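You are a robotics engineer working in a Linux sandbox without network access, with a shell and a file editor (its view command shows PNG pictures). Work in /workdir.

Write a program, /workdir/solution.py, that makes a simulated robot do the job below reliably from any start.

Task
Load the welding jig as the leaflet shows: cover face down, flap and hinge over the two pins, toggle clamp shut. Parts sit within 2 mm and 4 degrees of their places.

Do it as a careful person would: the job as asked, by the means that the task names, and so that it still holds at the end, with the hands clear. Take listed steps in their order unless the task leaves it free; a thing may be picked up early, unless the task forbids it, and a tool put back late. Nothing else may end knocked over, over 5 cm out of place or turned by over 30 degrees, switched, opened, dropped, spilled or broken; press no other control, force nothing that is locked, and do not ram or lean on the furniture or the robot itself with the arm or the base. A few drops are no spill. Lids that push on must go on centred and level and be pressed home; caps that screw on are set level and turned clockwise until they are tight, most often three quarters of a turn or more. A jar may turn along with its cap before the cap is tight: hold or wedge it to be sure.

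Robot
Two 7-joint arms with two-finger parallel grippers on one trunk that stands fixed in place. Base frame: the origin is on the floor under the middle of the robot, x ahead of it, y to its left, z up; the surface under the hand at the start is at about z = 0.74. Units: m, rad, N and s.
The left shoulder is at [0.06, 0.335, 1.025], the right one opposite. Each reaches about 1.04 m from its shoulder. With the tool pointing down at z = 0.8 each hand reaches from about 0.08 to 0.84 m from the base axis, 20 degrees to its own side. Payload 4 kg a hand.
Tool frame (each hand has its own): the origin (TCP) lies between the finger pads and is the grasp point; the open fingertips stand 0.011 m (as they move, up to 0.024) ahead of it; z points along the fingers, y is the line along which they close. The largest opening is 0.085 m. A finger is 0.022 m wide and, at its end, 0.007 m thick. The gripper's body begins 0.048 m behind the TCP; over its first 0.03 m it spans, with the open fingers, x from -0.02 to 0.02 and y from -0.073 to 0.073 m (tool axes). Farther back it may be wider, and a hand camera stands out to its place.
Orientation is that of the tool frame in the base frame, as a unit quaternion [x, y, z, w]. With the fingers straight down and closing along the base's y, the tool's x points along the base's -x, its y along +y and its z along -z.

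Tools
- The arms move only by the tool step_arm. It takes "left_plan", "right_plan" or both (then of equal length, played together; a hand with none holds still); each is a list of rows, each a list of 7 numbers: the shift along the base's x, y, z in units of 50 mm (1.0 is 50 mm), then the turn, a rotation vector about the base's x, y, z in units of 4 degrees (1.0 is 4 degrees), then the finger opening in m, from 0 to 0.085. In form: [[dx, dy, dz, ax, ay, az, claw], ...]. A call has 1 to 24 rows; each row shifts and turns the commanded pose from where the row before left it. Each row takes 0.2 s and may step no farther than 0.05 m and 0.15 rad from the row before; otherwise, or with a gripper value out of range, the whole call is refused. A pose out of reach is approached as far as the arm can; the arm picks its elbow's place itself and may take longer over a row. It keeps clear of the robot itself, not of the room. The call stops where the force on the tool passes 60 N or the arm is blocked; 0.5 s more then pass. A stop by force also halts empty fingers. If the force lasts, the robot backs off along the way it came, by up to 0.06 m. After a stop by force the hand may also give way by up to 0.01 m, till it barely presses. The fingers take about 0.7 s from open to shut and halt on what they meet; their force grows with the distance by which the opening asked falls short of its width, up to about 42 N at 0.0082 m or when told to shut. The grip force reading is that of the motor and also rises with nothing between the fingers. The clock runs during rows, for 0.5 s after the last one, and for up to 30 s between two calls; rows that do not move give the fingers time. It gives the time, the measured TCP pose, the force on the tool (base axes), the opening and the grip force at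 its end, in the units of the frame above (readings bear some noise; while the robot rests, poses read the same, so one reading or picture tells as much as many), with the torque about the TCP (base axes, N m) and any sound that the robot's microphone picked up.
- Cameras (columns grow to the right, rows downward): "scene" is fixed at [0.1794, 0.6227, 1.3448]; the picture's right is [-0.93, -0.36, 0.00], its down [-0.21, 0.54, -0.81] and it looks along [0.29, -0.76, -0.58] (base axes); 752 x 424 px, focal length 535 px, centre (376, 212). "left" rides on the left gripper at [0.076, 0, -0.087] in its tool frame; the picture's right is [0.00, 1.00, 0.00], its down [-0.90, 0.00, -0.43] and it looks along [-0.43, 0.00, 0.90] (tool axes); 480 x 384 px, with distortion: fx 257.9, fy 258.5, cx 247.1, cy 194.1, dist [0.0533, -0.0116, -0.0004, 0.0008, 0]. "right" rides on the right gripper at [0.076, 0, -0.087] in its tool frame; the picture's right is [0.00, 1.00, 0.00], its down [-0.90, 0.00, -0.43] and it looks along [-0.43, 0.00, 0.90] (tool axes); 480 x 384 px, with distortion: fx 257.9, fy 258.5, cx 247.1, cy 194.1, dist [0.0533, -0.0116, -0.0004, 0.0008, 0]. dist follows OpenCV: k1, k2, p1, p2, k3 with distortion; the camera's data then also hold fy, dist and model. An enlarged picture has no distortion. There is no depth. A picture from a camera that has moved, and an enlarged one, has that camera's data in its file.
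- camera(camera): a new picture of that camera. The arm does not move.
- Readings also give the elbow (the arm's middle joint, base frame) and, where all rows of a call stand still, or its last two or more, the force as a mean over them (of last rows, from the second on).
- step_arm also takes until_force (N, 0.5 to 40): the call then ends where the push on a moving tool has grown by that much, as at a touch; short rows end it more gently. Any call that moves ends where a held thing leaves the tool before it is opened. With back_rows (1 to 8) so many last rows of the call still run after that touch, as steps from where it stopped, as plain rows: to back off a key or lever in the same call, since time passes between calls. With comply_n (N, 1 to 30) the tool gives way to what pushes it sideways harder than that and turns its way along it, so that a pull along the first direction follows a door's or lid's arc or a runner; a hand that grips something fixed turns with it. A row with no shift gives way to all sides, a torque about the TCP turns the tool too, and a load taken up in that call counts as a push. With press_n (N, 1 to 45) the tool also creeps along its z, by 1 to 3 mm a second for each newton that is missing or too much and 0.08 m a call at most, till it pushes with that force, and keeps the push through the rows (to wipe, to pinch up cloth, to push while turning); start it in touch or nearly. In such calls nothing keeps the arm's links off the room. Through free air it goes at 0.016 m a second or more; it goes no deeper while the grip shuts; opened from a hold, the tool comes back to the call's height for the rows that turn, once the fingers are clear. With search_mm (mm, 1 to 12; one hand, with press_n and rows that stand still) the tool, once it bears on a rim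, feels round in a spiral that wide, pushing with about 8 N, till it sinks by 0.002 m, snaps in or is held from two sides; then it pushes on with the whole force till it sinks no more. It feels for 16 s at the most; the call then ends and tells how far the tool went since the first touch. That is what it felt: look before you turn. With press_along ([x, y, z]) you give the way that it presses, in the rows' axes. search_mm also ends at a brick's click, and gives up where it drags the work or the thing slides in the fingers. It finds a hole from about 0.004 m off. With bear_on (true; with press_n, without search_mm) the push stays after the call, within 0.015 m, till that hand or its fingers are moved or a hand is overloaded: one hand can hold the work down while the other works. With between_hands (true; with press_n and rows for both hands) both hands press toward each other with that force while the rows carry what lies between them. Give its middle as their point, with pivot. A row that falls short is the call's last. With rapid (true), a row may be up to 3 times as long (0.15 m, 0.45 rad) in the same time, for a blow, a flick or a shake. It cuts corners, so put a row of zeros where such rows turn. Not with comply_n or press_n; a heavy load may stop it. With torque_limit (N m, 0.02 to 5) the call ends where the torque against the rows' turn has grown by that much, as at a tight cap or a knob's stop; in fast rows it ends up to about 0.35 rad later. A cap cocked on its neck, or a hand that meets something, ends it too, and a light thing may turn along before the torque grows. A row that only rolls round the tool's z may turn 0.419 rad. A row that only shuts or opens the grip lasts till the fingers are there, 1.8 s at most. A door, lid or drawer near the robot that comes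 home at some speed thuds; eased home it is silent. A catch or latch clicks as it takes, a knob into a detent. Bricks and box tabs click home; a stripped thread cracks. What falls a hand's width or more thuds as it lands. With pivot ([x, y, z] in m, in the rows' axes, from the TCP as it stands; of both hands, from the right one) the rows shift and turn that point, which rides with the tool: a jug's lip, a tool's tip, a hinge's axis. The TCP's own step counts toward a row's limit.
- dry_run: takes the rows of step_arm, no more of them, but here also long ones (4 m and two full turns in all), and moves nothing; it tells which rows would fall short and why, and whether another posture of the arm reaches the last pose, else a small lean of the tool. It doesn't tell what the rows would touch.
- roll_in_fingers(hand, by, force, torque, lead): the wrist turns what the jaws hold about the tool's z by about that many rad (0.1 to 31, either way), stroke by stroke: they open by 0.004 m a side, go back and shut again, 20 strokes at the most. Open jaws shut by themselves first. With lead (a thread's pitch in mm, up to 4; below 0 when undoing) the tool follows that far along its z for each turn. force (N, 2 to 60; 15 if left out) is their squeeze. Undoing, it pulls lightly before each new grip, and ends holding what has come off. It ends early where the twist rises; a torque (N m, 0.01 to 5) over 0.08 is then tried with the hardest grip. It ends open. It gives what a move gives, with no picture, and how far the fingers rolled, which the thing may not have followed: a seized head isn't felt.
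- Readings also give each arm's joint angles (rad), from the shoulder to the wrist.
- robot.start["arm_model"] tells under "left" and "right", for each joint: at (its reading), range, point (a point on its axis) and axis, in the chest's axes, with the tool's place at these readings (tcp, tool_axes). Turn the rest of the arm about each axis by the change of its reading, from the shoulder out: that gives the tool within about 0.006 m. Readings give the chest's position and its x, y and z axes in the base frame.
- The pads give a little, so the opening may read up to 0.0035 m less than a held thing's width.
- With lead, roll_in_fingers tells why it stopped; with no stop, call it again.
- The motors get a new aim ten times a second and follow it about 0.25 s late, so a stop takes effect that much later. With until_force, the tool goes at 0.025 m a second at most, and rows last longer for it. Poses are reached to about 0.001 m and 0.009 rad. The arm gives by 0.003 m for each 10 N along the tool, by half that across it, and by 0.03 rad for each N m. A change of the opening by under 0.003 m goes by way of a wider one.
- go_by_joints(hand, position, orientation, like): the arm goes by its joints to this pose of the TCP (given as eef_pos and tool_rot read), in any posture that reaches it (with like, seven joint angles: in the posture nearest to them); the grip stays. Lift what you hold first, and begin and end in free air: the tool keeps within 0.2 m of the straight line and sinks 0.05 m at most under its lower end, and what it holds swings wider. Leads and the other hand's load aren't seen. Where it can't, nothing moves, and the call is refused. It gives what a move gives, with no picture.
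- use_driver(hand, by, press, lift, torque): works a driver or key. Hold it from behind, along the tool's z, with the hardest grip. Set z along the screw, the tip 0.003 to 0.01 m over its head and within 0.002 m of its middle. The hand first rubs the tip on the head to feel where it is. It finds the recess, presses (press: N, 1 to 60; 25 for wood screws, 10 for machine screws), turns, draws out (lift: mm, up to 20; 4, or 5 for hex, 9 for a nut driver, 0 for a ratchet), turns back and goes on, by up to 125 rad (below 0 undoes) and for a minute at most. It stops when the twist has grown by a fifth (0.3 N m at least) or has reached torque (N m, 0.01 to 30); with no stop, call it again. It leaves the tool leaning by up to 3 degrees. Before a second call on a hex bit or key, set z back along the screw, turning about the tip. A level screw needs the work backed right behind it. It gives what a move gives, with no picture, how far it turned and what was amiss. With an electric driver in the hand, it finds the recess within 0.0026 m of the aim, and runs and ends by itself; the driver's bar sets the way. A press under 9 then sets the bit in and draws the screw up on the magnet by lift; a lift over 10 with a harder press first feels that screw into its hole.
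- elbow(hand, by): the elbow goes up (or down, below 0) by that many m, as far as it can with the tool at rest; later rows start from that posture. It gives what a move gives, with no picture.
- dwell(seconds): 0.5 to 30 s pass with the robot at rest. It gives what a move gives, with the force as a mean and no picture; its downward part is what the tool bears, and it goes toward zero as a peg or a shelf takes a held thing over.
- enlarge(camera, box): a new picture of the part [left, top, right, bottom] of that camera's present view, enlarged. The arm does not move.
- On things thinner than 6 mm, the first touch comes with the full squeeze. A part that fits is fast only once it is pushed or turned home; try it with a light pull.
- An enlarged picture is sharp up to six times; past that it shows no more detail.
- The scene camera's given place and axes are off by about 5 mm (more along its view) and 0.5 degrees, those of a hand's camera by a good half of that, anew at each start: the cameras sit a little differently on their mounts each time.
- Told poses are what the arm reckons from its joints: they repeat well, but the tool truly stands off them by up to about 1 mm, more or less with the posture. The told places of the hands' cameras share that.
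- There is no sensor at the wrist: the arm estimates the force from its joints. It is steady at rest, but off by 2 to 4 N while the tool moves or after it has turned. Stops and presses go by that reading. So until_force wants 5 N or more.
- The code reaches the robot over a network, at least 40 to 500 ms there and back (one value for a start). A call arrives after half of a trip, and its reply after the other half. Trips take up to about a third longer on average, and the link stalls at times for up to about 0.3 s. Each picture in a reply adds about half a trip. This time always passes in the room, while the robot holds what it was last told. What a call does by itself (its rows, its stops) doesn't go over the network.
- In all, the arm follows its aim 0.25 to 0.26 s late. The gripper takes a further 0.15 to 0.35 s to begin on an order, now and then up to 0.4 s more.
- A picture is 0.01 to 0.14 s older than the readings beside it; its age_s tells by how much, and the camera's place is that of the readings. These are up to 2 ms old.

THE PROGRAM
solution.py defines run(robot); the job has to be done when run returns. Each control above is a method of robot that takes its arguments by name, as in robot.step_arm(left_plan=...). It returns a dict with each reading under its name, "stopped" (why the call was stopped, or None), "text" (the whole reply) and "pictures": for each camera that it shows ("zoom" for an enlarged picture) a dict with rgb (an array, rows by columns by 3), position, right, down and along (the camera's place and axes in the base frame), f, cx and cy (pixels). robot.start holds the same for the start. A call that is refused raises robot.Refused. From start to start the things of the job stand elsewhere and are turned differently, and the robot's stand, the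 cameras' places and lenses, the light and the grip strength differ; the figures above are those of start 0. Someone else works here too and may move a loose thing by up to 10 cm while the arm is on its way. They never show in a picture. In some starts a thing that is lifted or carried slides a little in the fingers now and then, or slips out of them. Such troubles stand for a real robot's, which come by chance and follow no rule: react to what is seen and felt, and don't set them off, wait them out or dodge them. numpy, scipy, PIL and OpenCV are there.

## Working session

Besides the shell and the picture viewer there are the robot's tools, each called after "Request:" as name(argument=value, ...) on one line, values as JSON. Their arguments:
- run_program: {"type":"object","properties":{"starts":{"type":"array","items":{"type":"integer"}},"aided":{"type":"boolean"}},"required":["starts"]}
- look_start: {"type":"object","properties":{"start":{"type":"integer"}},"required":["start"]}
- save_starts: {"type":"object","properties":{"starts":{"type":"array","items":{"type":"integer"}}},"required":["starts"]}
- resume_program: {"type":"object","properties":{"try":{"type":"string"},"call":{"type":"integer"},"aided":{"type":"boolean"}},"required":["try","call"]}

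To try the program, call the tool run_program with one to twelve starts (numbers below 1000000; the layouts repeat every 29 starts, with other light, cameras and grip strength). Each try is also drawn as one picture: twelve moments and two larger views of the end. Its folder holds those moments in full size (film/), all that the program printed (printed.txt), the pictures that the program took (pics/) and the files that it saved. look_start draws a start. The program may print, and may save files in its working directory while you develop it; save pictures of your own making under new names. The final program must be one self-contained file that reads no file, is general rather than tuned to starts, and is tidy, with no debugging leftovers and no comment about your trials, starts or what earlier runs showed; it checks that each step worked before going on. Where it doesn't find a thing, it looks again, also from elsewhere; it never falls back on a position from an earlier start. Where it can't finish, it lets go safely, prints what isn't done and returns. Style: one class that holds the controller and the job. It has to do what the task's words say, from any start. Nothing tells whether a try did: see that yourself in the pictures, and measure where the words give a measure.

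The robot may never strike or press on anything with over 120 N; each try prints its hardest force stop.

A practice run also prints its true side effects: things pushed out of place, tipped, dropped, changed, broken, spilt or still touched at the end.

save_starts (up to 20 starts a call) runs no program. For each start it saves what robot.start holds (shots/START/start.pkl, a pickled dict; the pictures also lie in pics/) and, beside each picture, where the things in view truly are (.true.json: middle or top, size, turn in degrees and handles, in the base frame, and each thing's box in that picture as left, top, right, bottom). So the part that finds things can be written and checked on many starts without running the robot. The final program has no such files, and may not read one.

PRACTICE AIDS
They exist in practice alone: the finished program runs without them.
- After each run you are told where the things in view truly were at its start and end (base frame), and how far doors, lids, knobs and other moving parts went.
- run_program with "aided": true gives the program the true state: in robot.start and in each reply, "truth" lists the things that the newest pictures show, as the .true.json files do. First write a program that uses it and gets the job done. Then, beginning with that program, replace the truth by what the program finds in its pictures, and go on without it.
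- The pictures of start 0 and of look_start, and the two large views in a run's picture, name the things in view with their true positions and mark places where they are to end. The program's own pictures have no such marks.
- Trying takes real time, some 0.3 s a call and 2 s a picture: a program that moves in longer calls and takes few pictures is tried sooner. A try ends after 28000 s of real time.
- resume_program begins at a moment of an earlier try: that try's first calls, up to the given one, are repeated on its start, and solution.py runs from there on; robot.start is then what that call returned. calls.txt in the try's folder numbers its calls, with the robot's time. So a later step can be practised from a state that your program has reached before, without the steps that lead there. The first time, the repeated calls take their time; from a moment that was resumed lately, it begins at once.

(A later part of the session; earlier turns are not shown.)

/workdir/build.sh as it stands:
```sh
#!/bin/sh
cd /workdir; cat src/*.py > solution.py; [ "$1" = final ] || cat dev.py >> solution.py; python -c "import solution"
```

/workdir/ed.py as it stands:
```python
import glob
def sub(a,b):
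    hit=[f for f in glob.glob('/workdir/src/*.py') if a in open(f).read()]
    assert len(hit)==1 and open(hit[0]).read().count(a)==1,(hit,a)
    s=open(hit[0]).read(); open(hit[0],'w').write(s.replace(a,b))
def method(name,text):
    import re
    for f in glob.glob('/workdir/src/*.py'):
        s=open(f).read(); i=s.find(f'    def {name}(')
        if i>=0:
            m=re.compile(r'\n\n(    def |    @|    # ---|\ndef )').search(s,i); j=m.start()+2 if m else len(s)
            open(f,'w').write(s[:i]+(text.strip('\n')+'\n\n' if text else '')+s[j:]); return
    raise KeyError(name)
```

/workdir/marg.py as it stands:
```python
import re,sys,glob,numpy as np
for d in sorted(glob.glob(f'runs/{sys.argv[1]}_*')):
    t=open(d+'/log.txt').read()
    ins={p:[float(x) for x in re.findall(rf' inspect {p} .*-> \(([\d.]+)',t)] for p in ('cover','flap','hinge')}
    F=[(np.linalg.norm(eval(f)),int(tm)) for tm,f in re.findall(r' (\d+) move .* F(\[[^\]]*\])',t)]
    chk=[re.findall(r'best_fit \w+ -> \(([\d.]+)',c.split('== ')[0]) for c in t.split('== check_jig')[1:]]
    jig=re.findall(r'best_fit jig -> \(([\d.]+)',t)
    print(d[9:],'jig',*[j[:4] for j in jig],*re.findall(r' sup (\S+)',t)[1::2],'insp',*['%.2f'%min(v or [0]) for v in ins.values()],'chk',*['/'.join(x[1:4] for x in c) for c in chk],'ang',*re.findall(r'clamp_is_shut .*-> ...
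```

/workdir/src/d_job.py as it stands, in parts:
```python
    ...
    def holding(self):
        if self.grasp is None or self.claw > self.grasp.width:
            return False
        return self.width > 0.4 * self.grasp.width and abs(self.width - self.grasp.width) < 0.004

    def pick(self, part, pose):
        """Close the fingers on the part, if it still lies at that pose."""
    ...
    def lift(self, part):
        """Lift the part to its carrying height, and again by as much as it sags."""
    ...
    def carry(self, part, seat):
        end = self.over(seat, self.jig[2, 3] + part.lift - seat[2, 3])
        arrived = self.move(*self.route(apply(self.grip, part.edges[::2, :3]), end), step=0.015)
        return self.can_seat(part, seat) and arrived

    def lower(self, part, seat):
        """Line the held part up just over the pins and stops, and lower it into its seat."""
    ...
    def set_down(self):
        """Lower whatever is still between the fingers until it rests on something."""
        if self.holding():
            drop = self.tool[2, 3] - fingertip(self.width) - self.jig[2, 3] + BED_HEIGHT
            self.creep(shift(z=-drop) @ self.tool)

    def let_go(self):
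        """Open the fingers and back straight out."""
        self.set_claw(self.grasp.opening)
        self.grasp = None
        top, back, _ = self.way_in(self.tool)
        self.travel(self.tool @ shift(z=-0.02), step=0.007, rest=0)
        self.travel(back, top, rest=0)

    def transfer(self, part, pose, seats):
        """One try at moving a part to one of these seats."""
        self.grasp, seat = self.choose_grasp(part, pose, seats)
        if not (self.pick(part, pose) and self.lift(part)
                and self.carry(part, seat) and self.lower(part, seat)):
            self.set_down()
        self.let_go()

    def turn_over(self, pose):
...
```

Request:
run_program(starts=[1025,1026,1027,1028,1029,1030,1031,1032,1033,1034,1035,1036])

```text
start 1025: the program ran to its end; ended at 315 s after 148 calls; force stops 0; side effects: none; picture: runs/033_start1025/film.png
truly, at the start (base frame, m): pressed cover middle [0.431, 0.065, 0.764], turned 90.0 degrees; tabbed flap middle [0.271, -0.272, 0.748], turned -122.0 degrees; flat hinge middle [0.481, -0.315, 0.759], turned -90.0 degrees; toggle clamp middle [0.391, -0.215, 0.829], turned to 95.0 degrees (shut 0.0, open 95.0); water tube middle [0.513, -0.515, 0.783], turned -90.0 degrees; copper shank middle [0.589, -0.515, 0.783], turned -90.0 degrees; electrode cap middle [0.501, -0.605, 0.752], turned -90.0 degrees; leaflet middle [0.723, -0.133, 0.873], turned -95.0 degrees
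truly, at the end (base frame, m): pressed cover middle [0.432, -0.11, 0.76], turned 90.0 degrees; tabbed flap middle [0.391, -0.11, 0.764], turned -90.0 degrees; flat hinge middle [0.391, -0.141, 0.76], turned -91.0 degrees; water tube middle [0.513, -0.515, 0.783], turned -90.0 degrees; copper shank middle [0.589, -0.515, 0.783], turned -90.0 degrees; toggle clamp middle [0.391, -0.151, 0.797], turned to 0.1 degrees (shut 0.0, open 95.0); electrode cap middle [0.501, -0.605, 0.752], turned -90.0 degrees
truly, parts that move: toggle clamp turns from 0 (shut) to 95 (open) degrees: 95 at the start, 0.1 to 95 on the way, 0.1 at the end
The jig is loaded and clamped.
t314 cpu16 transfers [1, 1, 1] inspects 7 stops 0 lost 0 unreach 0

start 1026: the program ran to its end; ended at 374 s after 191 calls; force stops 0; side effects: none; picture: runs/033_start1026/film.png
truly, at the start (base frame, m): pressed cover middle [0.431, 0.215, 0.764], turned 90.0 degrees; tabbed flap middle [0.337, -0.102, 0.759], turned 61.0 degrees; flat hinge middle [0.481, -0.165, 0.759], turned -90.0 degrees; toggle clamp middle [0.391, -0.065, 0.829], turned to 95.0 degrees (shut 0.0, open 95.0); water tube middle [0.513, -0.365, 0.783], turned -90.0 degrees; copper shank middle [0.589, -0.365, 0.783], turned -90.0 degrees; electrode cap middle [0.501, -0.455, 0.752], turned -90.0 degrees; leaflet middle [0.739, 0.055, 0.873], turned -94.0 degrees
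truly, at the end (base frame, m): pressed cover middle [0.431, 0.04, 0.76], turned 90.0 degrees; tabbed flap middle [0.391, 0.04, 0.764], turned -90.0 degrees; flat hinge middle [0.391, 0.009, 0.76], turned -90.0 degrees; water tube middle [0.513, -0.365, 0.783], turned -90.0 degrees; electrode cap middle [0.501, -0.455, 0.752], turned -90.0 degrees; copper shank middle [0.589, -0.365, 0.783], turned -90.0 degrees; red work t-shirt middle [0.431, 0.709, 0.784], its own corners (two of the hem, then the upper outer ends) [[0.419, 0.778, 0.741], [0.423, 0.568, 0.749], [0.37, 0.655, 0.741], [0.38, 0.694, 0.741]], the middle of its top edge [0.358, 0.639, 0.741], 13% lying open
truly, parts that move: toggle clamp turns from 0 (shut) to 95 (open) degrees: 95 at the start, -0 to 95 on the way, -0 at the end
The jig is loaded and clamped.
t374 cpu38 transfers [2, 1, 2] inspects 11 stops 2 lost 2 unreach 0

start 1027: the program ran to its end; ended at 257 s after 145 calls; force stops 0; side effects: none; picture: runs/033_start1027/film.png
truly, at the start (base frame, m): pressed cover middle [0.431, 0.165, 0.764], turned 90.0 degrees; tabbed flap middle [0.27, -0.189, 0.748], turned 136.0 degrees; flat hinge middle [0.481, -0.215, 0.759], turned -90.0 degrees; toggle clamp middle [0.391, -0.115, 0.829], turned to 95.0 degrees (shut 0.0, open 95.0); water tube middle [0.513, -0.415, 0.783], turned -90.0 degrees; leaflet middle [0.744, 0.019, 0.873], turned -103.0 degrees; copper shank middle [0.589, -0.415, 0.783], turned -90.0 degrees
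truly, at the end (base frame, m): pressed cover middle [0.43, -0.01, 0.76], turned 90.0 degrees; tabbed flap middle [0.392, -0.01, 0.764], turned -90.0 degrees; flat hinge middle [0.391, -0.041, 0.76], turned -90.0 degrees; water tube middle [0.513, -0.415, 0.783], turned -90.0 degrees; electrode cap middle [0.501, -0.505, 0.752], turned -90.0 degrees; copper shank middle [0.589, -0.415, 0.783], turned -90.0 degrees; toggle clamp middle [0.391, -0.051, 0.797], turned to 0.1 degrees (shut 0.0, open 95.0)
truly, parts that move: toggle clamp turns from 0 (shut) to 95 (open) degrees: 95 at the start, 0.1 to 95 on the way, 0.1 at the end
The jig is loaded and clamped.
t257 cpu15 transfers [1, 1, 1] inspects 7 stops 0 lost 0 unreach 0

start 1028: the program ran to its end; ended at 288 s after 183 calls; force stops 0; side effects: none; picture: runs/033_start1028/film.png
truly, at the start (base frame, m): pressed cover middle [0.531, 0.215, 0.764], turned 90.0 degrees; tabbed flap middle [0.463, 0.057, 0.764], turned -90.0 degrees; flat hinge middle [0.581, -0.165, 0.759], turned -90.0 degrees; toggle clamp middle [0.491, -0.065, 0.829], turned to 95.0 degrees (shut 0.0, open 95.0); leaflet middle [0.807, 0.062, 0.873], turned -81.0 degrees; water tube middle [0.613, -0.365, 0.783], turned -90.0 degrees
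truly, at the end (base frame, m): pressed cover middle [0.532, 0.04, 0.76], turned 90.0 degrees; tabbed flap middle [0.492, 0.04, 0.764], turned -90.0 degrees; flat hinge middle [0.491, 0.009, 0.76], turned -90.0 degrees; water tube middle [0.613, -0.365, 0.783], turned -90.0 degrees; electrode cap middle [0.601, -0.455, 0.752], turned -90.0 degrees; copper shank middle [0.689, -0.365, 0.783], turned -90.0 degrees; red work t-shirt middle [0.531, 0.709, 0.784], its own corners (two of the hem, then the upper outer ends) [[0.519, 0.778, 0.741], [0.523, 0.568, 0.749], [0.47, 0.655, 0.741], [0.48, 0.694, 0.741]], the middle of its top edge [0.458, 0.639, 0.741], 13% lying open
truly, parts that move: toggle clamp turns from 0 (shut) to 95 (open) degrees: 95 at the start, 0.1 to 95 on the way, 0.1 at the end
The jig is loaded and clamped.
t288 cpu15 transfers [1, 2, 1] inspects 8 stops 0 lost 0 unreach 0

start 1029: the program ran to its end; ended at 391 s after 224 calls; force stops 0; side effects: none; picture: runs/033_start1029/film.png
truly, at the start (base frame, m): pressed cover middle [0.531, 0.065, 0.764], turned 90.0 degrees; tabbed flap middle [0.562, -0.165, 0.764], turned 168.0 degrees; flat hinge middle [0.581, -0.315, 0.759], turned -90.0 degrees; toggle clamp middle [0.491, -0.215, 0.829], turned to 95.0 degrees (shut 0.0, open 95.0); water tube middle [0.613, -0.515, 0.783], turned -90.0 degrees; leaflet middle [0.814, -0.087, 0.873], turned -97.0 degrees; copper shank middle [0.689, -0.515, 0.783], turned -90.0 degrees
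truly, at the end (base frame, m): pressed cover middle [0.532, -0.11, 0.76], turned 90.0 degrees; tabbed flap middle [0.492, -0.11, 0.764], turned -90.0 degrees; flat hinge middle [0.492, -0.141, 0.76], turned -90.0 degrees; red work t-shirt middle [0.53, 0.559, 0.784], its own corners (two of the hem, then the upper outer ends) [[0.519, 0.629, 0.741], [0.523, 0.418, 0.749], [0.469, 0.506, 0.741], [0.48, 0.544, 0.741]], the middle of its top edge [0.458, 0.489, 0.741], 13% lying open; water tube middle [0.613, -0.515, 0.783], turned -90.0 degrees; toggle clamp middle [0.491, -0.151, 0.797], turned to 0.1 degrees (shut 0.0, open 95.0); electrode cap middle [0.601, -0.605, 0.752], turned -90.0 degrees; copper shank middle [0.689, -0.515, 0.783], turned -90.0 degrees
truly, parts that move: toggle clamp turns from 0 (shut) to 95 (open) degrees: 95 at the start, 0.1 to 95 on the way, 0.1 at the end
The jig is loaded and clamped.
t391 cpu20 transfers [1, 3, 2] inspects 12 stops 2 lost 2 unreach 0

start 1030: the program ran to its end; ended at 310 s after 172 calls; force stops 0; side effects: none; picture: runs/033_start1030/film.png
truly, at the start (base frame, m): pressed cover middle [0.481, 0.215, 0.764], turned 90.0 degrees; tabbed flap middle [0.456, 0.065, 0.764], turned -172.0 degrees; flat hinge middle [0.531, -0.165, 0.759], turned -90.0 degrees; toggle clamp middle [0.441, -0.065, 0.829], turned to 95.0 degrees (shut 0.0, open 95.0); water tube middle [0.563, -0.365, 0.783], turned -90.0 degrees; copper shank middle [0.639, -0.365, 0.783], turned -90.0 degrees; leaflet middle [0.758, 0.084, 0.873], turned -86.0 degrees
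truly, at the end (base frame, m): pressed cover middle [0.481, 0.04, 0.76], turned 90.0 degrees; tabbed flap middle [0.441, 0.041, 0.764], turned -90.0 degrees; flat hinge middle [0.441, 0.009, 0.76], turned -90.0 degrees; water tube middle [0.563, -0.365, 0.783], turned -90.0 degrees; electrode cap middle [0.551, -0.455, 0.752], turned -90.0 degrees; copper shank middle [0.639, -0.365, 0.783], turned -90.0 degrees; red work t-shirt middle [0.48, 0.709, 0.784], its own corners (two of the hem, then the upper outer ends) [[0.469, 0.779, 0.741], [0.473, 0.568, 0.749], [0.419, 0.656, 0.741], [0.43, 0.694, 0.741]], the middle of its top edge [0.408, 0.639, 0.741], 13% lying open
truly, parts that move: toggle clamp turns from 0 (shut) to 95 (open) degrees: 95 at the start, 0.1 to 95 on the way, 0.1 at the end
The jig is loaded and clamped.
t310 cpu16 transfers [1, 2, 1] inspects 8 stops 0 lost 0 unreach 0

start 1031: the program ran to its end; ended at 290 s after 175 calls; force stops 0; side effects: none; picture: runs/033_start1031/film.png
truly, at the start (base frame, m): pressed cover middle [0.431, 0.165, 0.764], turned 90.0 degrees; tabbed flap middle [0.446, 0.04, 0.764], turned -27.0 degrees; flat hinge middle [0.481, -0.215, 0.759], turned -90.0 degrees; toggle clamp middle [0.391, -0.115, 0.829], turned to 95.0 degrees (shut 0.0, open 95.0); leaflet middle [0.715, 0.027, 0.873], turned -91.0 degrees; water tube middle [0.513, -0.415, 0.783], turned -90.0 degrees; copper shank middle [0.589, -0.415, 0.783], turned -90.0 degrees
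truly, at the end (base frame, m): pressed cover middle [0.432, -0.01, 0.76], turned 90.0 degrees; tabbed flap middle [0.391, -0.01, 0.764], turned -90.0 degrees; flat hinge middle [0.391, -0.041, 0.76], turned -90.0 degrees; water tube middle [0.513, -0.415, 0.783], turned -90.0 degrees; electrode cap middle [0.501, -0.505, 0.752], turned -90.0 degrees; copper shank middle [0.589, -0.415, 0.783], turned -90.0 degrees; red work t-shirt middle [0.431, 0.659, 0.784], its own corners (two of the hem, then the upper outer ends) [[0.419, 0.728, 0.741], [0.423, 0.518, 0.749], [0.37, 0.605, 0.741], [0.38, 0.644, 0.741]], the middle of its top edge [0.358, 0.589, 0.741], 13% lying open; toggle clamp middle [0.391, -0.051, 0.797], turned to 0.0 degrees (shut 0.0, open 95.0)
truly, parts that move: toggle clamp turns from 0 (shut) to 95 (open) degrees: 95 at the start, 0 to 95 on the way, 0 at the end
The jig is loaded and clamped.
t290 cpu17 transfers [1, 2, 1] inspects 8 stops 0 lost 0 unreach 0

start 1032: the program ran to its end; ended at 321 s after 151 calls; force stops 0; side effects: none; picture: runs/033_start1032/film.png
truly, at the start (base frame, m): pressed cover middle [0.431, 0.215, 0.764], turned 90.0 degrees; tabbed flap middle [0.272, -0.061, 0.755], turned 173.0 degrees; flat hinge middle [0.481, -0.165, 0.759], turned -90.0 degrees; toggle clamp middle [0.391, -0.065, 0.829], turned to 95.0 degrees (shut 0.0, open 95.0); water tube middle [0.513, -0.365, 0.783], turned -90.0 degrees; copper shank middle [0.589, -0.365, 0.783], turned -90.0 degrees; electrode cap middle [0.501, -0.455, 0.752], turned -90.0 degrees; leaflet middle [0.731, 0.023, 0.873], turned -88.0 degrees
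truly, at the end (base frame, m): pressed cover middle [0.43, 0.04, 0.76], turned 90.0 degrees; tabbed flap middle [0.391, 0.04, 0.764], turned -90.0 degrees; flat hinge middle [0.391, 0.009, 0.76], turned -89.0 degrees; water tube middle [0.513, -0.365, 0.783], turned -90.0 degrees; electrode cap middle [0.501, -0.455, 0.752], turned -90.0 degrees; copper shank middle [0.589, -0.365, 0.783], turned -90.0 degrees; red work t-shirt middle [0.43, 0.709, 0.784], its own corners (two of the hem, then the upper outer ends) [[0.419, 0.779, 0.741], [0.423, 0.568, 0.749], [0.369, 0.656, 0.741], [0.38, 0.694, 0.741]], the middle of its top edge [0.358, 0.639, 0.741], 13% lying open
truly, parts that move: toggle clamp turns from 0 (shut) to 95 (open) degrees: 95 at the start, 0.1 to 95 on the way, 0.1 at the end
The jig is loaded and clamped.
t321 cpu28 transfers [1, 1, 2] inspects 9 stops 1 lost 1 unreach 0

start 1033: the program ran to its end; ended at 316 s after 182 calls; force stops 0; side effects: none; picture: runs/033_start1033/film.png
truly, at the start (base frame, m): pressed cover middle [0.481, 0.065, 0.764], turned 90.0 degrees; tabbed flap middle [0.479, -0.068, 0.764], turned 136.0 degrees; flat hinge middle [0.531, -0.315, 0.759], turned -90.0 degrees; toggle clamp middle [0.441, -0.215, 0.829], turned to 95.0 degrees (shut 0.0, open 95.0); water tube middle [0.563, -0.515, 0.783], turned -90.0 degrees; copper shank middle [0.639, -0.515, 0.783], turned -90.0 degrees; electrode cap middle [0.551, -0.605, 0.752], turned -90.0 degrees; leaflet middle [0.722, -0.101, 0.873], turned -86.0 degrees
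truly, at the end (base frame, m): pressed cover middle [0.481, -0.11, 0.76], turned 90.0 degrees; tabbed flap middle [0.441, -0.11, 0.764], turned -90.0 degrees; flat hinge middle [0.441, -0.141, 0.76], turned -90.0 degrees; red work t-shirt middle [0.481, 0.559, 0.784], its own corners (two of the hem, then the upper outer ends) [[0.469, 0.628, 0.741], [0.473, 0.418, 0.749], [0.42, 0.505, 0.741], [0.43, 0.544, 0.741]], the middle of its top edge [0.408, 0.489, 0.741], 13% lying open; water tube middle [0.563, -0.515, 0.783], turned -90.0 degrees; toggle clamp middle [0.441, -0.151, 0.797], turned to 0.1 degrees (shut 0.0, open 95.0); copper shank middle [0.639, -0.515, 0.783], turned -90.0 degrees; electrode cap middle [0.551, -0.605, 0.752], turned -90.0 degrees
truly, parts that move: toggle clamp turns from 0 (shut) to 95 (open) degrees: 95 at the start, 0.1 to 95 on the way, 0.1 at the end
The jig is loaded and clamped.
t316 cpu16 transfers [1, 2, 1] inspects 8 stops 0 lost 0 unreach 0

start 1034: the program ran to its end; ended at 272 s after 161 calls; force stops 0; side effects: none; picture: runs/033_start1034/film.png
truly, at the start (base frame, m): pressed cover middle [0.431, 0.165, 0.764], turned 90.0 degrees; tabbed flap middle [0.408, 0.027, 0.764], turned -6.0 degrees; flat hinge middle [0.481, -0.215, 0.759], turned -90.0 degrees; toggle clamp middle [0.391, -0.115, 0.829], turned to 95.0 degrees (shut 0.0, open 95.0); water tube middle [0.513, -0.415, 0.783], turned -90.0 degrees; leaflet middle [0.723, -0.042, 0.873], turned -92.0 degrees; copper shank middle [0.589, -0.415, 0.783], turned -90.0 degrees
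truly, at the end (base frame, m): pressed cover middle [0.43, -0.009, 0.76], turned 90.0 degrees; tabbed flap middle [0.391, -0.01, 0.764], turned -90.0 degrees; flat hinge middle [0.391, -0.041, 0.76], turned -90.0 degrees; water tube middle [0.513, -0.415, 0.783], turned -90.0 degrees; electrode cap middle [0.501, -0.505, 0.752], turned -90.0 degrees; copper shank middle [0.589, -0.415, 0.783], turned -90.0 degrees; red work t-shirt middle [0.431, 0.659, 0.784], its own corners (two of the hem, then the upper outer ends) [[0.419, 0.728, 0.741], [0.423, 0.518, 0.749], [0.37, 0.605, 0.741], [0.38, 0.644, 0.741]], the middle of its top edge [0.358, 0.589, 0.741], 13% lying open; toggle clamp middle [0.391, -0.051, 0.797], turned to 0.1 degrees (shut 0.0, open 95.0)
truly, parts that move: toggle clamp turns from 0 (shut) to 95 (open) degrees: 95 at the start, 0.1 to 95 on the way, 0.1 at the end
The jig is loaded and clamped.
t272 cpu16 transfers [1, 2, 1] inspects 8 stops 0 lost 0 unreach 0

start 1035: the program ran to its end; ended at 310 s after 170 calls; force stops 0; side effects: none; picture: runs/033_start1035/film.png
truly, at the start (base frame, m): pressed cover middle [0.481, 0.215, 0.764], turned 90.0 degrees; tabbed flap middle [0.447, 0.059, 0.764], turned 109.0 degrees; flat hinge middle [0.531, -0.165, 0.759], turned -90.0 degrees; toggle clamp middle [0.441, -0.065, 0.829], turned to 95.0 degrees (shut 0.0, open 95.0); water tube middle [0.563, -0.365, 0.783], turned -90.0 degrees; copper shank middle [0.639, -0.365, 0.783], turned -90.0 degrees
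truly, at the end (base frame, m): pressed cover middle [0.481, 0.04, 0.76], turned 90.0 degrees; tabbed flap middle [0.441, 0.04, 0.764], turned -90.0 degrees; flat hinge middle [0.441, 0.009, 0.76], turned -90.0 degrees; water tube middle [0.563, -0.365, 0.783], turned -90.0 degrees; electrode cap middle [0.551, -0.455, 0.752], turned -90.0 degrees; copper shank middle [0.639, -0.365, 0.783], turned -90.0 degrees; red work t-shirt middle [0.481, 0.709, 0.784], its own corners (two of the hem, then the upper outer ends) [[0.469, 0.778, 0.741], [0.473, 0.568, 0.749], [0.42, 0.655, 0.741], [0.43, 0.694, 0.741]], the middle of its top edge [0.408, 0.639, 0.741], 13% lying open
truly, parts that move: toggle clamp turns from 0 (shut) to 95 (open) degrees: 95 at the start, 0.1 to 95 on the way, 0.1 at the end
The jig is loaded and clamped.
t310 cpu16 transfers [1, 2, 1] inspects 8 stops 0 lost 0 unreach 0

start 1036: the program ran to its end; ended at 326 s after 152 calls; force stops 0; side effects: none; picture: runs/033_start1036/film.png
truly, at the start (base frame, m): pressed cover middle [0.431, 0.165, 0.764], turned 90.0 degrees; tabbed flap middle [0.459, -0.108, 0.759], turned -105.0 degrees; flat hinge middle [0.481, -0.215, 0.759], turned -90.0 degrees; leaflet middle [0.698, 0.056, 0.873], turned -91.0 degrees; toggle clamp middle [0.391, -0.115, 0.829], turned to 95.0 degrees (shut 0.0, open 95.0); water tube middle [0.513, -0.415, 0.783], turned -90.0 degrees; copper shank middle [0.589, -0.415, 0.783], turned -90.0 degrees; electrode cap middle [0.501, -0.505, 0.752], turned -90.0 degrees
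truly, at the end (base frame, m): pressed cover middle [0.431, -0.01, 0.76], turned 90.0 degrees; tabbed flap middle [0.391, -0.01, 0.764], turned -90.0 degrees; flat hinge middle [0.391, -0.041, 0.76], turned -90.0 degrees; water tube middle [0.513, -0.415, 0.783], turned -90.0 degrees; electrode cap middle [0.501, -0.505, 0.752], turned -90.0 degrees; copper shank middle [0.589, -0.415, 0.783], turned -90.0 degrees; toggle clamp middle [0.391, -0.051, 0.797], turned to 0.1 degrees (shut 0.0, open 95.0)
truly, parts that move: toggle clamp turns from 0 (shut) to 95 (open) degrees: 95 at the start, 0.1 to 95 on the way, 0.1 at the end
The jig is loaded and clamped.
t326 cpu16 transfers [1, 1, 1] inspects 7 stops 1 lost 0 unreach 0
```

```bash
cd /workdir && cp -r src src_033 && python marg.py 033; grep -B3 -A3 STOP runs/033_start1036/log.txt | cut -c1-220; grep -h "" runs/033_*/printed.txt | sort | uniq -c | sort -rn | head -20; head -5 runs/033_start1029/calls.txt | cut -c1-300; grep -i -c "left the tool" runs/033_start1029/calls.txt
```

```text
start1025 jig 0.95 0.95 0.94 insp 0.92 0.87 0.95 chk .92/.79/.93 .85/.72/.73 ang False True F 5@94 ff 21
start1026 jig 0.96 0.94 0.92 insp 0.83 0.81 0.96 chk .90/.75/.93 .84/.69/.74 ang False True F 7@313 ff 32
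start1027 jig 0.97 0.94 0.93 insp 0.89 0.91 0.94 chk .91/.79/.92 .85/.73/.73 ang False True F 6@34 ff 43
start1028 jig 0.85 0.90 0.88 insp 0.88 0.91 0.96 chk .82/.70/.93 .79/.67/.76 ang False True F 5@142 ff 32
start1029 jig 0.87 0.85 0.84 insp 0.90 0.86 0.95 chk .90/.80/.93 .84/.76/.73 ang False True F 7@73 ff 39
start1030 jig 0.87 0.85 0.86 insp 0.92 0.91 0.93 chk .90/.76/.89 .84/.70/.71 ang False True F 8@34 ff 41
start1031 jig 0.85 0.83 0.81 insp 0.87 0.92 0.96 chk .86/.73/.92 .83/.70/.77/.82/.74/.75 ang False True True F 8@34 ff 21
start1032 jig 0.96 0.94 0.93 insp 0.90 0.91 0.94 chk .93/.78/.90 .83/.73/.74 ang False True F 7@82 ff 33
start1033 jig 0.86 0.84 0.84 insp 0.91 0.91 0.95 chk .87/.78/.91 .86/.74/.70 ang False True F 6@82 ff 42
start1034 jig 0.88 0.86 0.86 insp 0.91 0.89 0.95 chk .89/.83/.92 .84/.76/.74 ang False True F 12@27 ff 28
start1035 jig 0.87 0.86 0.90 insp 0.92 0.86 0.92 chk .89/.76/.87 .83/.74/.71 ang False True F 9@74 ff 38
start1036 jig 0.91 0.89 0.87 insp 0.91 0.91 0.95 chk .91/.78/.94 .85/.75/.75 ang False True F 8@42 ff 43
   view 38
212 best_fit flap -> (0.9678, J<[-39.3  -0.5  14.5] h-0.2 [-0.  -0.1]>)
212 sense_grip flap -> True v<[-0.1 25.8 27.2] h-179.9 [ 0.6 -0.1]> w0.0012
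    215 move Jv<[-40.1  25.8  26.7] h-179.9 [ 0.6 -0.1]> -> False err [ 0.  -0.1  6.6] [ 0.1 -0.4  0.1] E1.34 q-0.8 F[-0.1, -0.5, 2.1] w0.0012  STOP row 7: the force on the tool changed by as much as  
   view 39
215 best_fit flap -> (0.9122, J<[-40.   -0.3   0.7] h0.1 [ 0.5 -0.1]>)
215 sense_grip flap -> True v<[-0.  26.2 32.4] h-179.8 [0.9 0.3]> w0.0012
     12 The jig is loaded and clamped.
      2 t310 cpu16 transfers [1, 2, 1] inspects 8 stops 0 lost 0 unreach 0
      1 t391 cpu20 transfers [1, 3, 2] inspects 12 stops 2 lost 2 unreach 0
      1 t374 cpu38 transfers [2, 1, 2] inspects 11 stops 2 lost 2 unreach 0
      1 t326 cpu16 transfers [1, 1, 1] inspects 7 stops 1 lost 0 unreach 0
      1 t321 cpu28 transfers [1, 1, 2] inspects 9 stops 1 lost 1 unreach 0
      1 t316 cpu16 transfers [1, 2, 1] inspects 8 stops 0 lost 0 unreach 0
      1 t314 cpu16 transfers [1, 1, 1] inspects 7 stops 0 lost 0 unreach 0
      1 t290 cpu17 transfers [1, 2, 1] inspects 8 stops 0 lost 0 unreach 0
      1 t288 cpu15 transfers [1, 2, 1] inspects 8 stops 0 lost 0 unreach 0
      1 t272 cpu16 transfers [1, 2, 1] inspects 8 stops 0 lost 0 unreach 0
      1 t257 cpu15 transfers [1, 1, 1] inspects 7 stops 0 lost 0 unreach 0
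1 3.1 s go_by_joints
2 11.5 s go_by_joints
3 15.2 s step_arm
4 15.4 s enlarge
5 18.3 s step_arm
0
```

```bash
cd /workdir && tail -24 runs/033_start1031/log.txt | grep -v "^   view" | cut -c1-170; cat > /tmp/e.py <<'E'
from ed import *
sub('''        if not (self.pick(part, pose) and self.lift(part)
                and self.carry(part, seat) and self.lower(part, seat)):
            self.set_down()
        self.let_go()
''','''        if self.pick(part, pose):
            if not (self.lift(part) and self.carry(part, seat) and self.lower(part, seat)):
                self.set_down()
            if not self.holding():
                print(f"Trouble: the {part.name} slipped out of the fingers")
        self.let_go()
''')
E
PYTHONPATH=. python /tmp/e.py; python - <<'E'
import re,glob,numpy as np
# spread of the fitted poses in all looks at the loaded jig
rows={0:[],1:[]}
for d in sorted(glob.glob('runs/03[13]_*')):
    t=open(d+'/log.txt').read()
    for k,c in enumerate(t.split('== check_jig')[1:3]):
        c=c.split('== ')[0]
        m=re.findall(r'best_fit (\w+) -> \(([\d.]+), J<\[([^\]]*)\] h(\S+) \[([^\]]*)\]',c)[:3]
        rows[k].append([[float(s),*map(float,p.split()),float(h),*map(float,r.split())] for n,s,p,h,r in m])
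np.set_printoptions(precision=2,suppress=True)
for k in rows:
    a=np.array(rows[k]);print(k);print(a.min(0));print(a.max(0))
E
```

```text
262 best_fit hinge -> (0.9284, J<[-40.1 -30.8   1.2] h0.2 [-0.3 -0.3]>)
262 == push_clamp 
    264 move Jv<[ -40.  -154.7  180. ] h-90.0 [-0. -0.]> -> True err [ 0.  -0.8 -0.3] [-0.1 -0.1 -0.1] E1.43 q1.0 F[-0.4, 1.8, 1.8] w0.0   
    268 move Jv<[ -40.  -154.7  112.2] h-90.0 [-0. -0.]> -> True err [0.1 0.6 0.5] [-0.1 -0.1 -0.1] E1.41 q0.9 F[0.2, -1.8, -0.5] w0.0   
    274 move Jv<[-40.  -39.   92.9] h-90.0 [-0. -0.]> Jv<[-40.  -35.7  87.5] h-90.0 [-0. -0.]> -> True err [ 0.2  0.8 -0.7] [0.1 0.2 0.1] E1.38 q0.7 F[-1.9, 0.2, -0.6] w0
    276 move Jv<[-39.8 -34.9 160. ] h-89.9 [-0.2  0.1]> -> True err [-0.4 -0.3  0.3] [-0.  0. -0.] E1.40 q0.7 F[-2.0, -0.8, -1.3] w0.0   
276 == check_jig 
    277 move Jv<[-20.  -36.8 160. ] h-90.1 [-0. 20.]> -> True err [ 0.5 -0.3  0.1] [0.2 0.1 0.2] E1.41 q1.1 F[-2.1, 0.3, 0.0] w0.0848   
    281 move Jv<[ 31.4 -11.  160. ] h-170.1 [-0. -5.]> -> True err [-0.4  1.3  0.2] [-0.4  0.1 -0.2] E1.36 q-0.4 F[-1.1, 2.4, 0.1] w0.0848   
281 clamp_is_shut (v62, v63) -> True
281 best_fit cover -> (0.8307, J<[-0.1  0.6 -0.1] h0.1 [ 0.2 -0.5]>)
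281 best_fit flap -> (0.7096, J<[-39.9   1.1  -0. ] h-0.4 [ 4.  -0.4]>)
281 best_fit hinge -> (0.774, J<[-39.9 -30.7   1.8] h0.2 [-0.1 -0.2]>)
    283 move Jv<[  1.4 -11.  160. ] h-170.1 [-0. -5.]> -> True err [-0.8 -0.9 -0.3] [ 0.3 -0.1  0.2] E1.38 q-0.4 F[0.2, 1.6, -1.0] w0.0848   
    287 move Jv<[-50.  -36.8 160. ] h-90.1 [-0. 20.]> -> True err [0.8 0.5 0.1] [-0.  -0.4 -0.2] E1.42 q1.1 F[-1.1, 0.6, 0.2] w0.0848   
287 clamp_is_shut (v64, v65) -> True
287 best_fit cover -> (0.823, J<[0.1 0.4 0.2] h0.2 [-0.  -0.6]>)
287 best_fit flap -> (0.7429, J<[-39.9   0.2   0.4] h0.0 [ 0.6 -0.6]>)
287 best_fit hinge -> (0.7504, J<[-40.  -30.8   1.7] h-0.1 [-0.1 -0. ]>)
    290 move Jv<[-49.2 -36.4 190.1] h-90.2 [ 0.4 20. ]> Jv<[ -51.8 -409.8  294.3] h-90.1 [ 0. -0.]> -> True err [-0.1  0.  -0.5] [ 0.2  0.4 -0.2] E1.44 q1.8 F[-0.9, -0.1,
0
[[  0.82  -1.    -0.5   -1.2   -0.3   -0.1   -0.9 ]
 [  0.7  -40.5   -0.6   -0.4   -0.8   -2.    -1.  ]
 [  0.83 -40.7  -31.3    0.4   -0.5   -1.2   -0.9 ]]
[[  0.94   0.3    1.1    0.7    0.2    0.5   -0.1 ]
 [  0.85 -39.3    1.5    1.8    0.4    4.2    1.  ]
 [  0.94 -39.4  -30.4    2.6    0.6    0.5    0.1 ]]
1
[[  0.8   -1.1   -0.4   -0.8   -0.4    0.1   -1.  ]
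 [  0.67 -40.3   -0.4   -0.1   -1.4   -2.9   -1.3 ]
 [  0.69 -40.6  -31.2    1.    -0.6   -0.9   -0.7 ]]
[[  0.87   0.5    0.7    0.7    0.2    0.8   -0.2 ]
 [  0.78 -39.2    1.1    1.6    0.5    4.     0.6 ]
 [  0.79 -39.3  -30.2    2.8    0.6    0.7    0.5 ]]
```

```bash
cd /workdir && ./build.sh final && cp -r src src_034 && wc -l solution.py && awk 'length>100' solution.py; grep -n -i -E "open\(|pickle|truth|debug|trial|print|start[^,)= ]" solution.py | cut -c1-140; grep -c "^class " solution.py; python -m pyflakes solution.py 2>&1 | head
```

```text
1001 solution.py
373:                            for spot, pose in zip(stops, [start] * early + [end] * count)), end]
387:        lens = self.robot.start["pictures"][self.hand]
893:                print(f"Trouble: the {part.name} slipped out of the fingers")
986:                print("Trouble:", trouble)
995:            print("Stopped:", trouble)
997:        print("Not done: " + ", ".join(missing) if missing else "The jig is loaded and clamped.")
1
python3.13: No module named pyflakes
```

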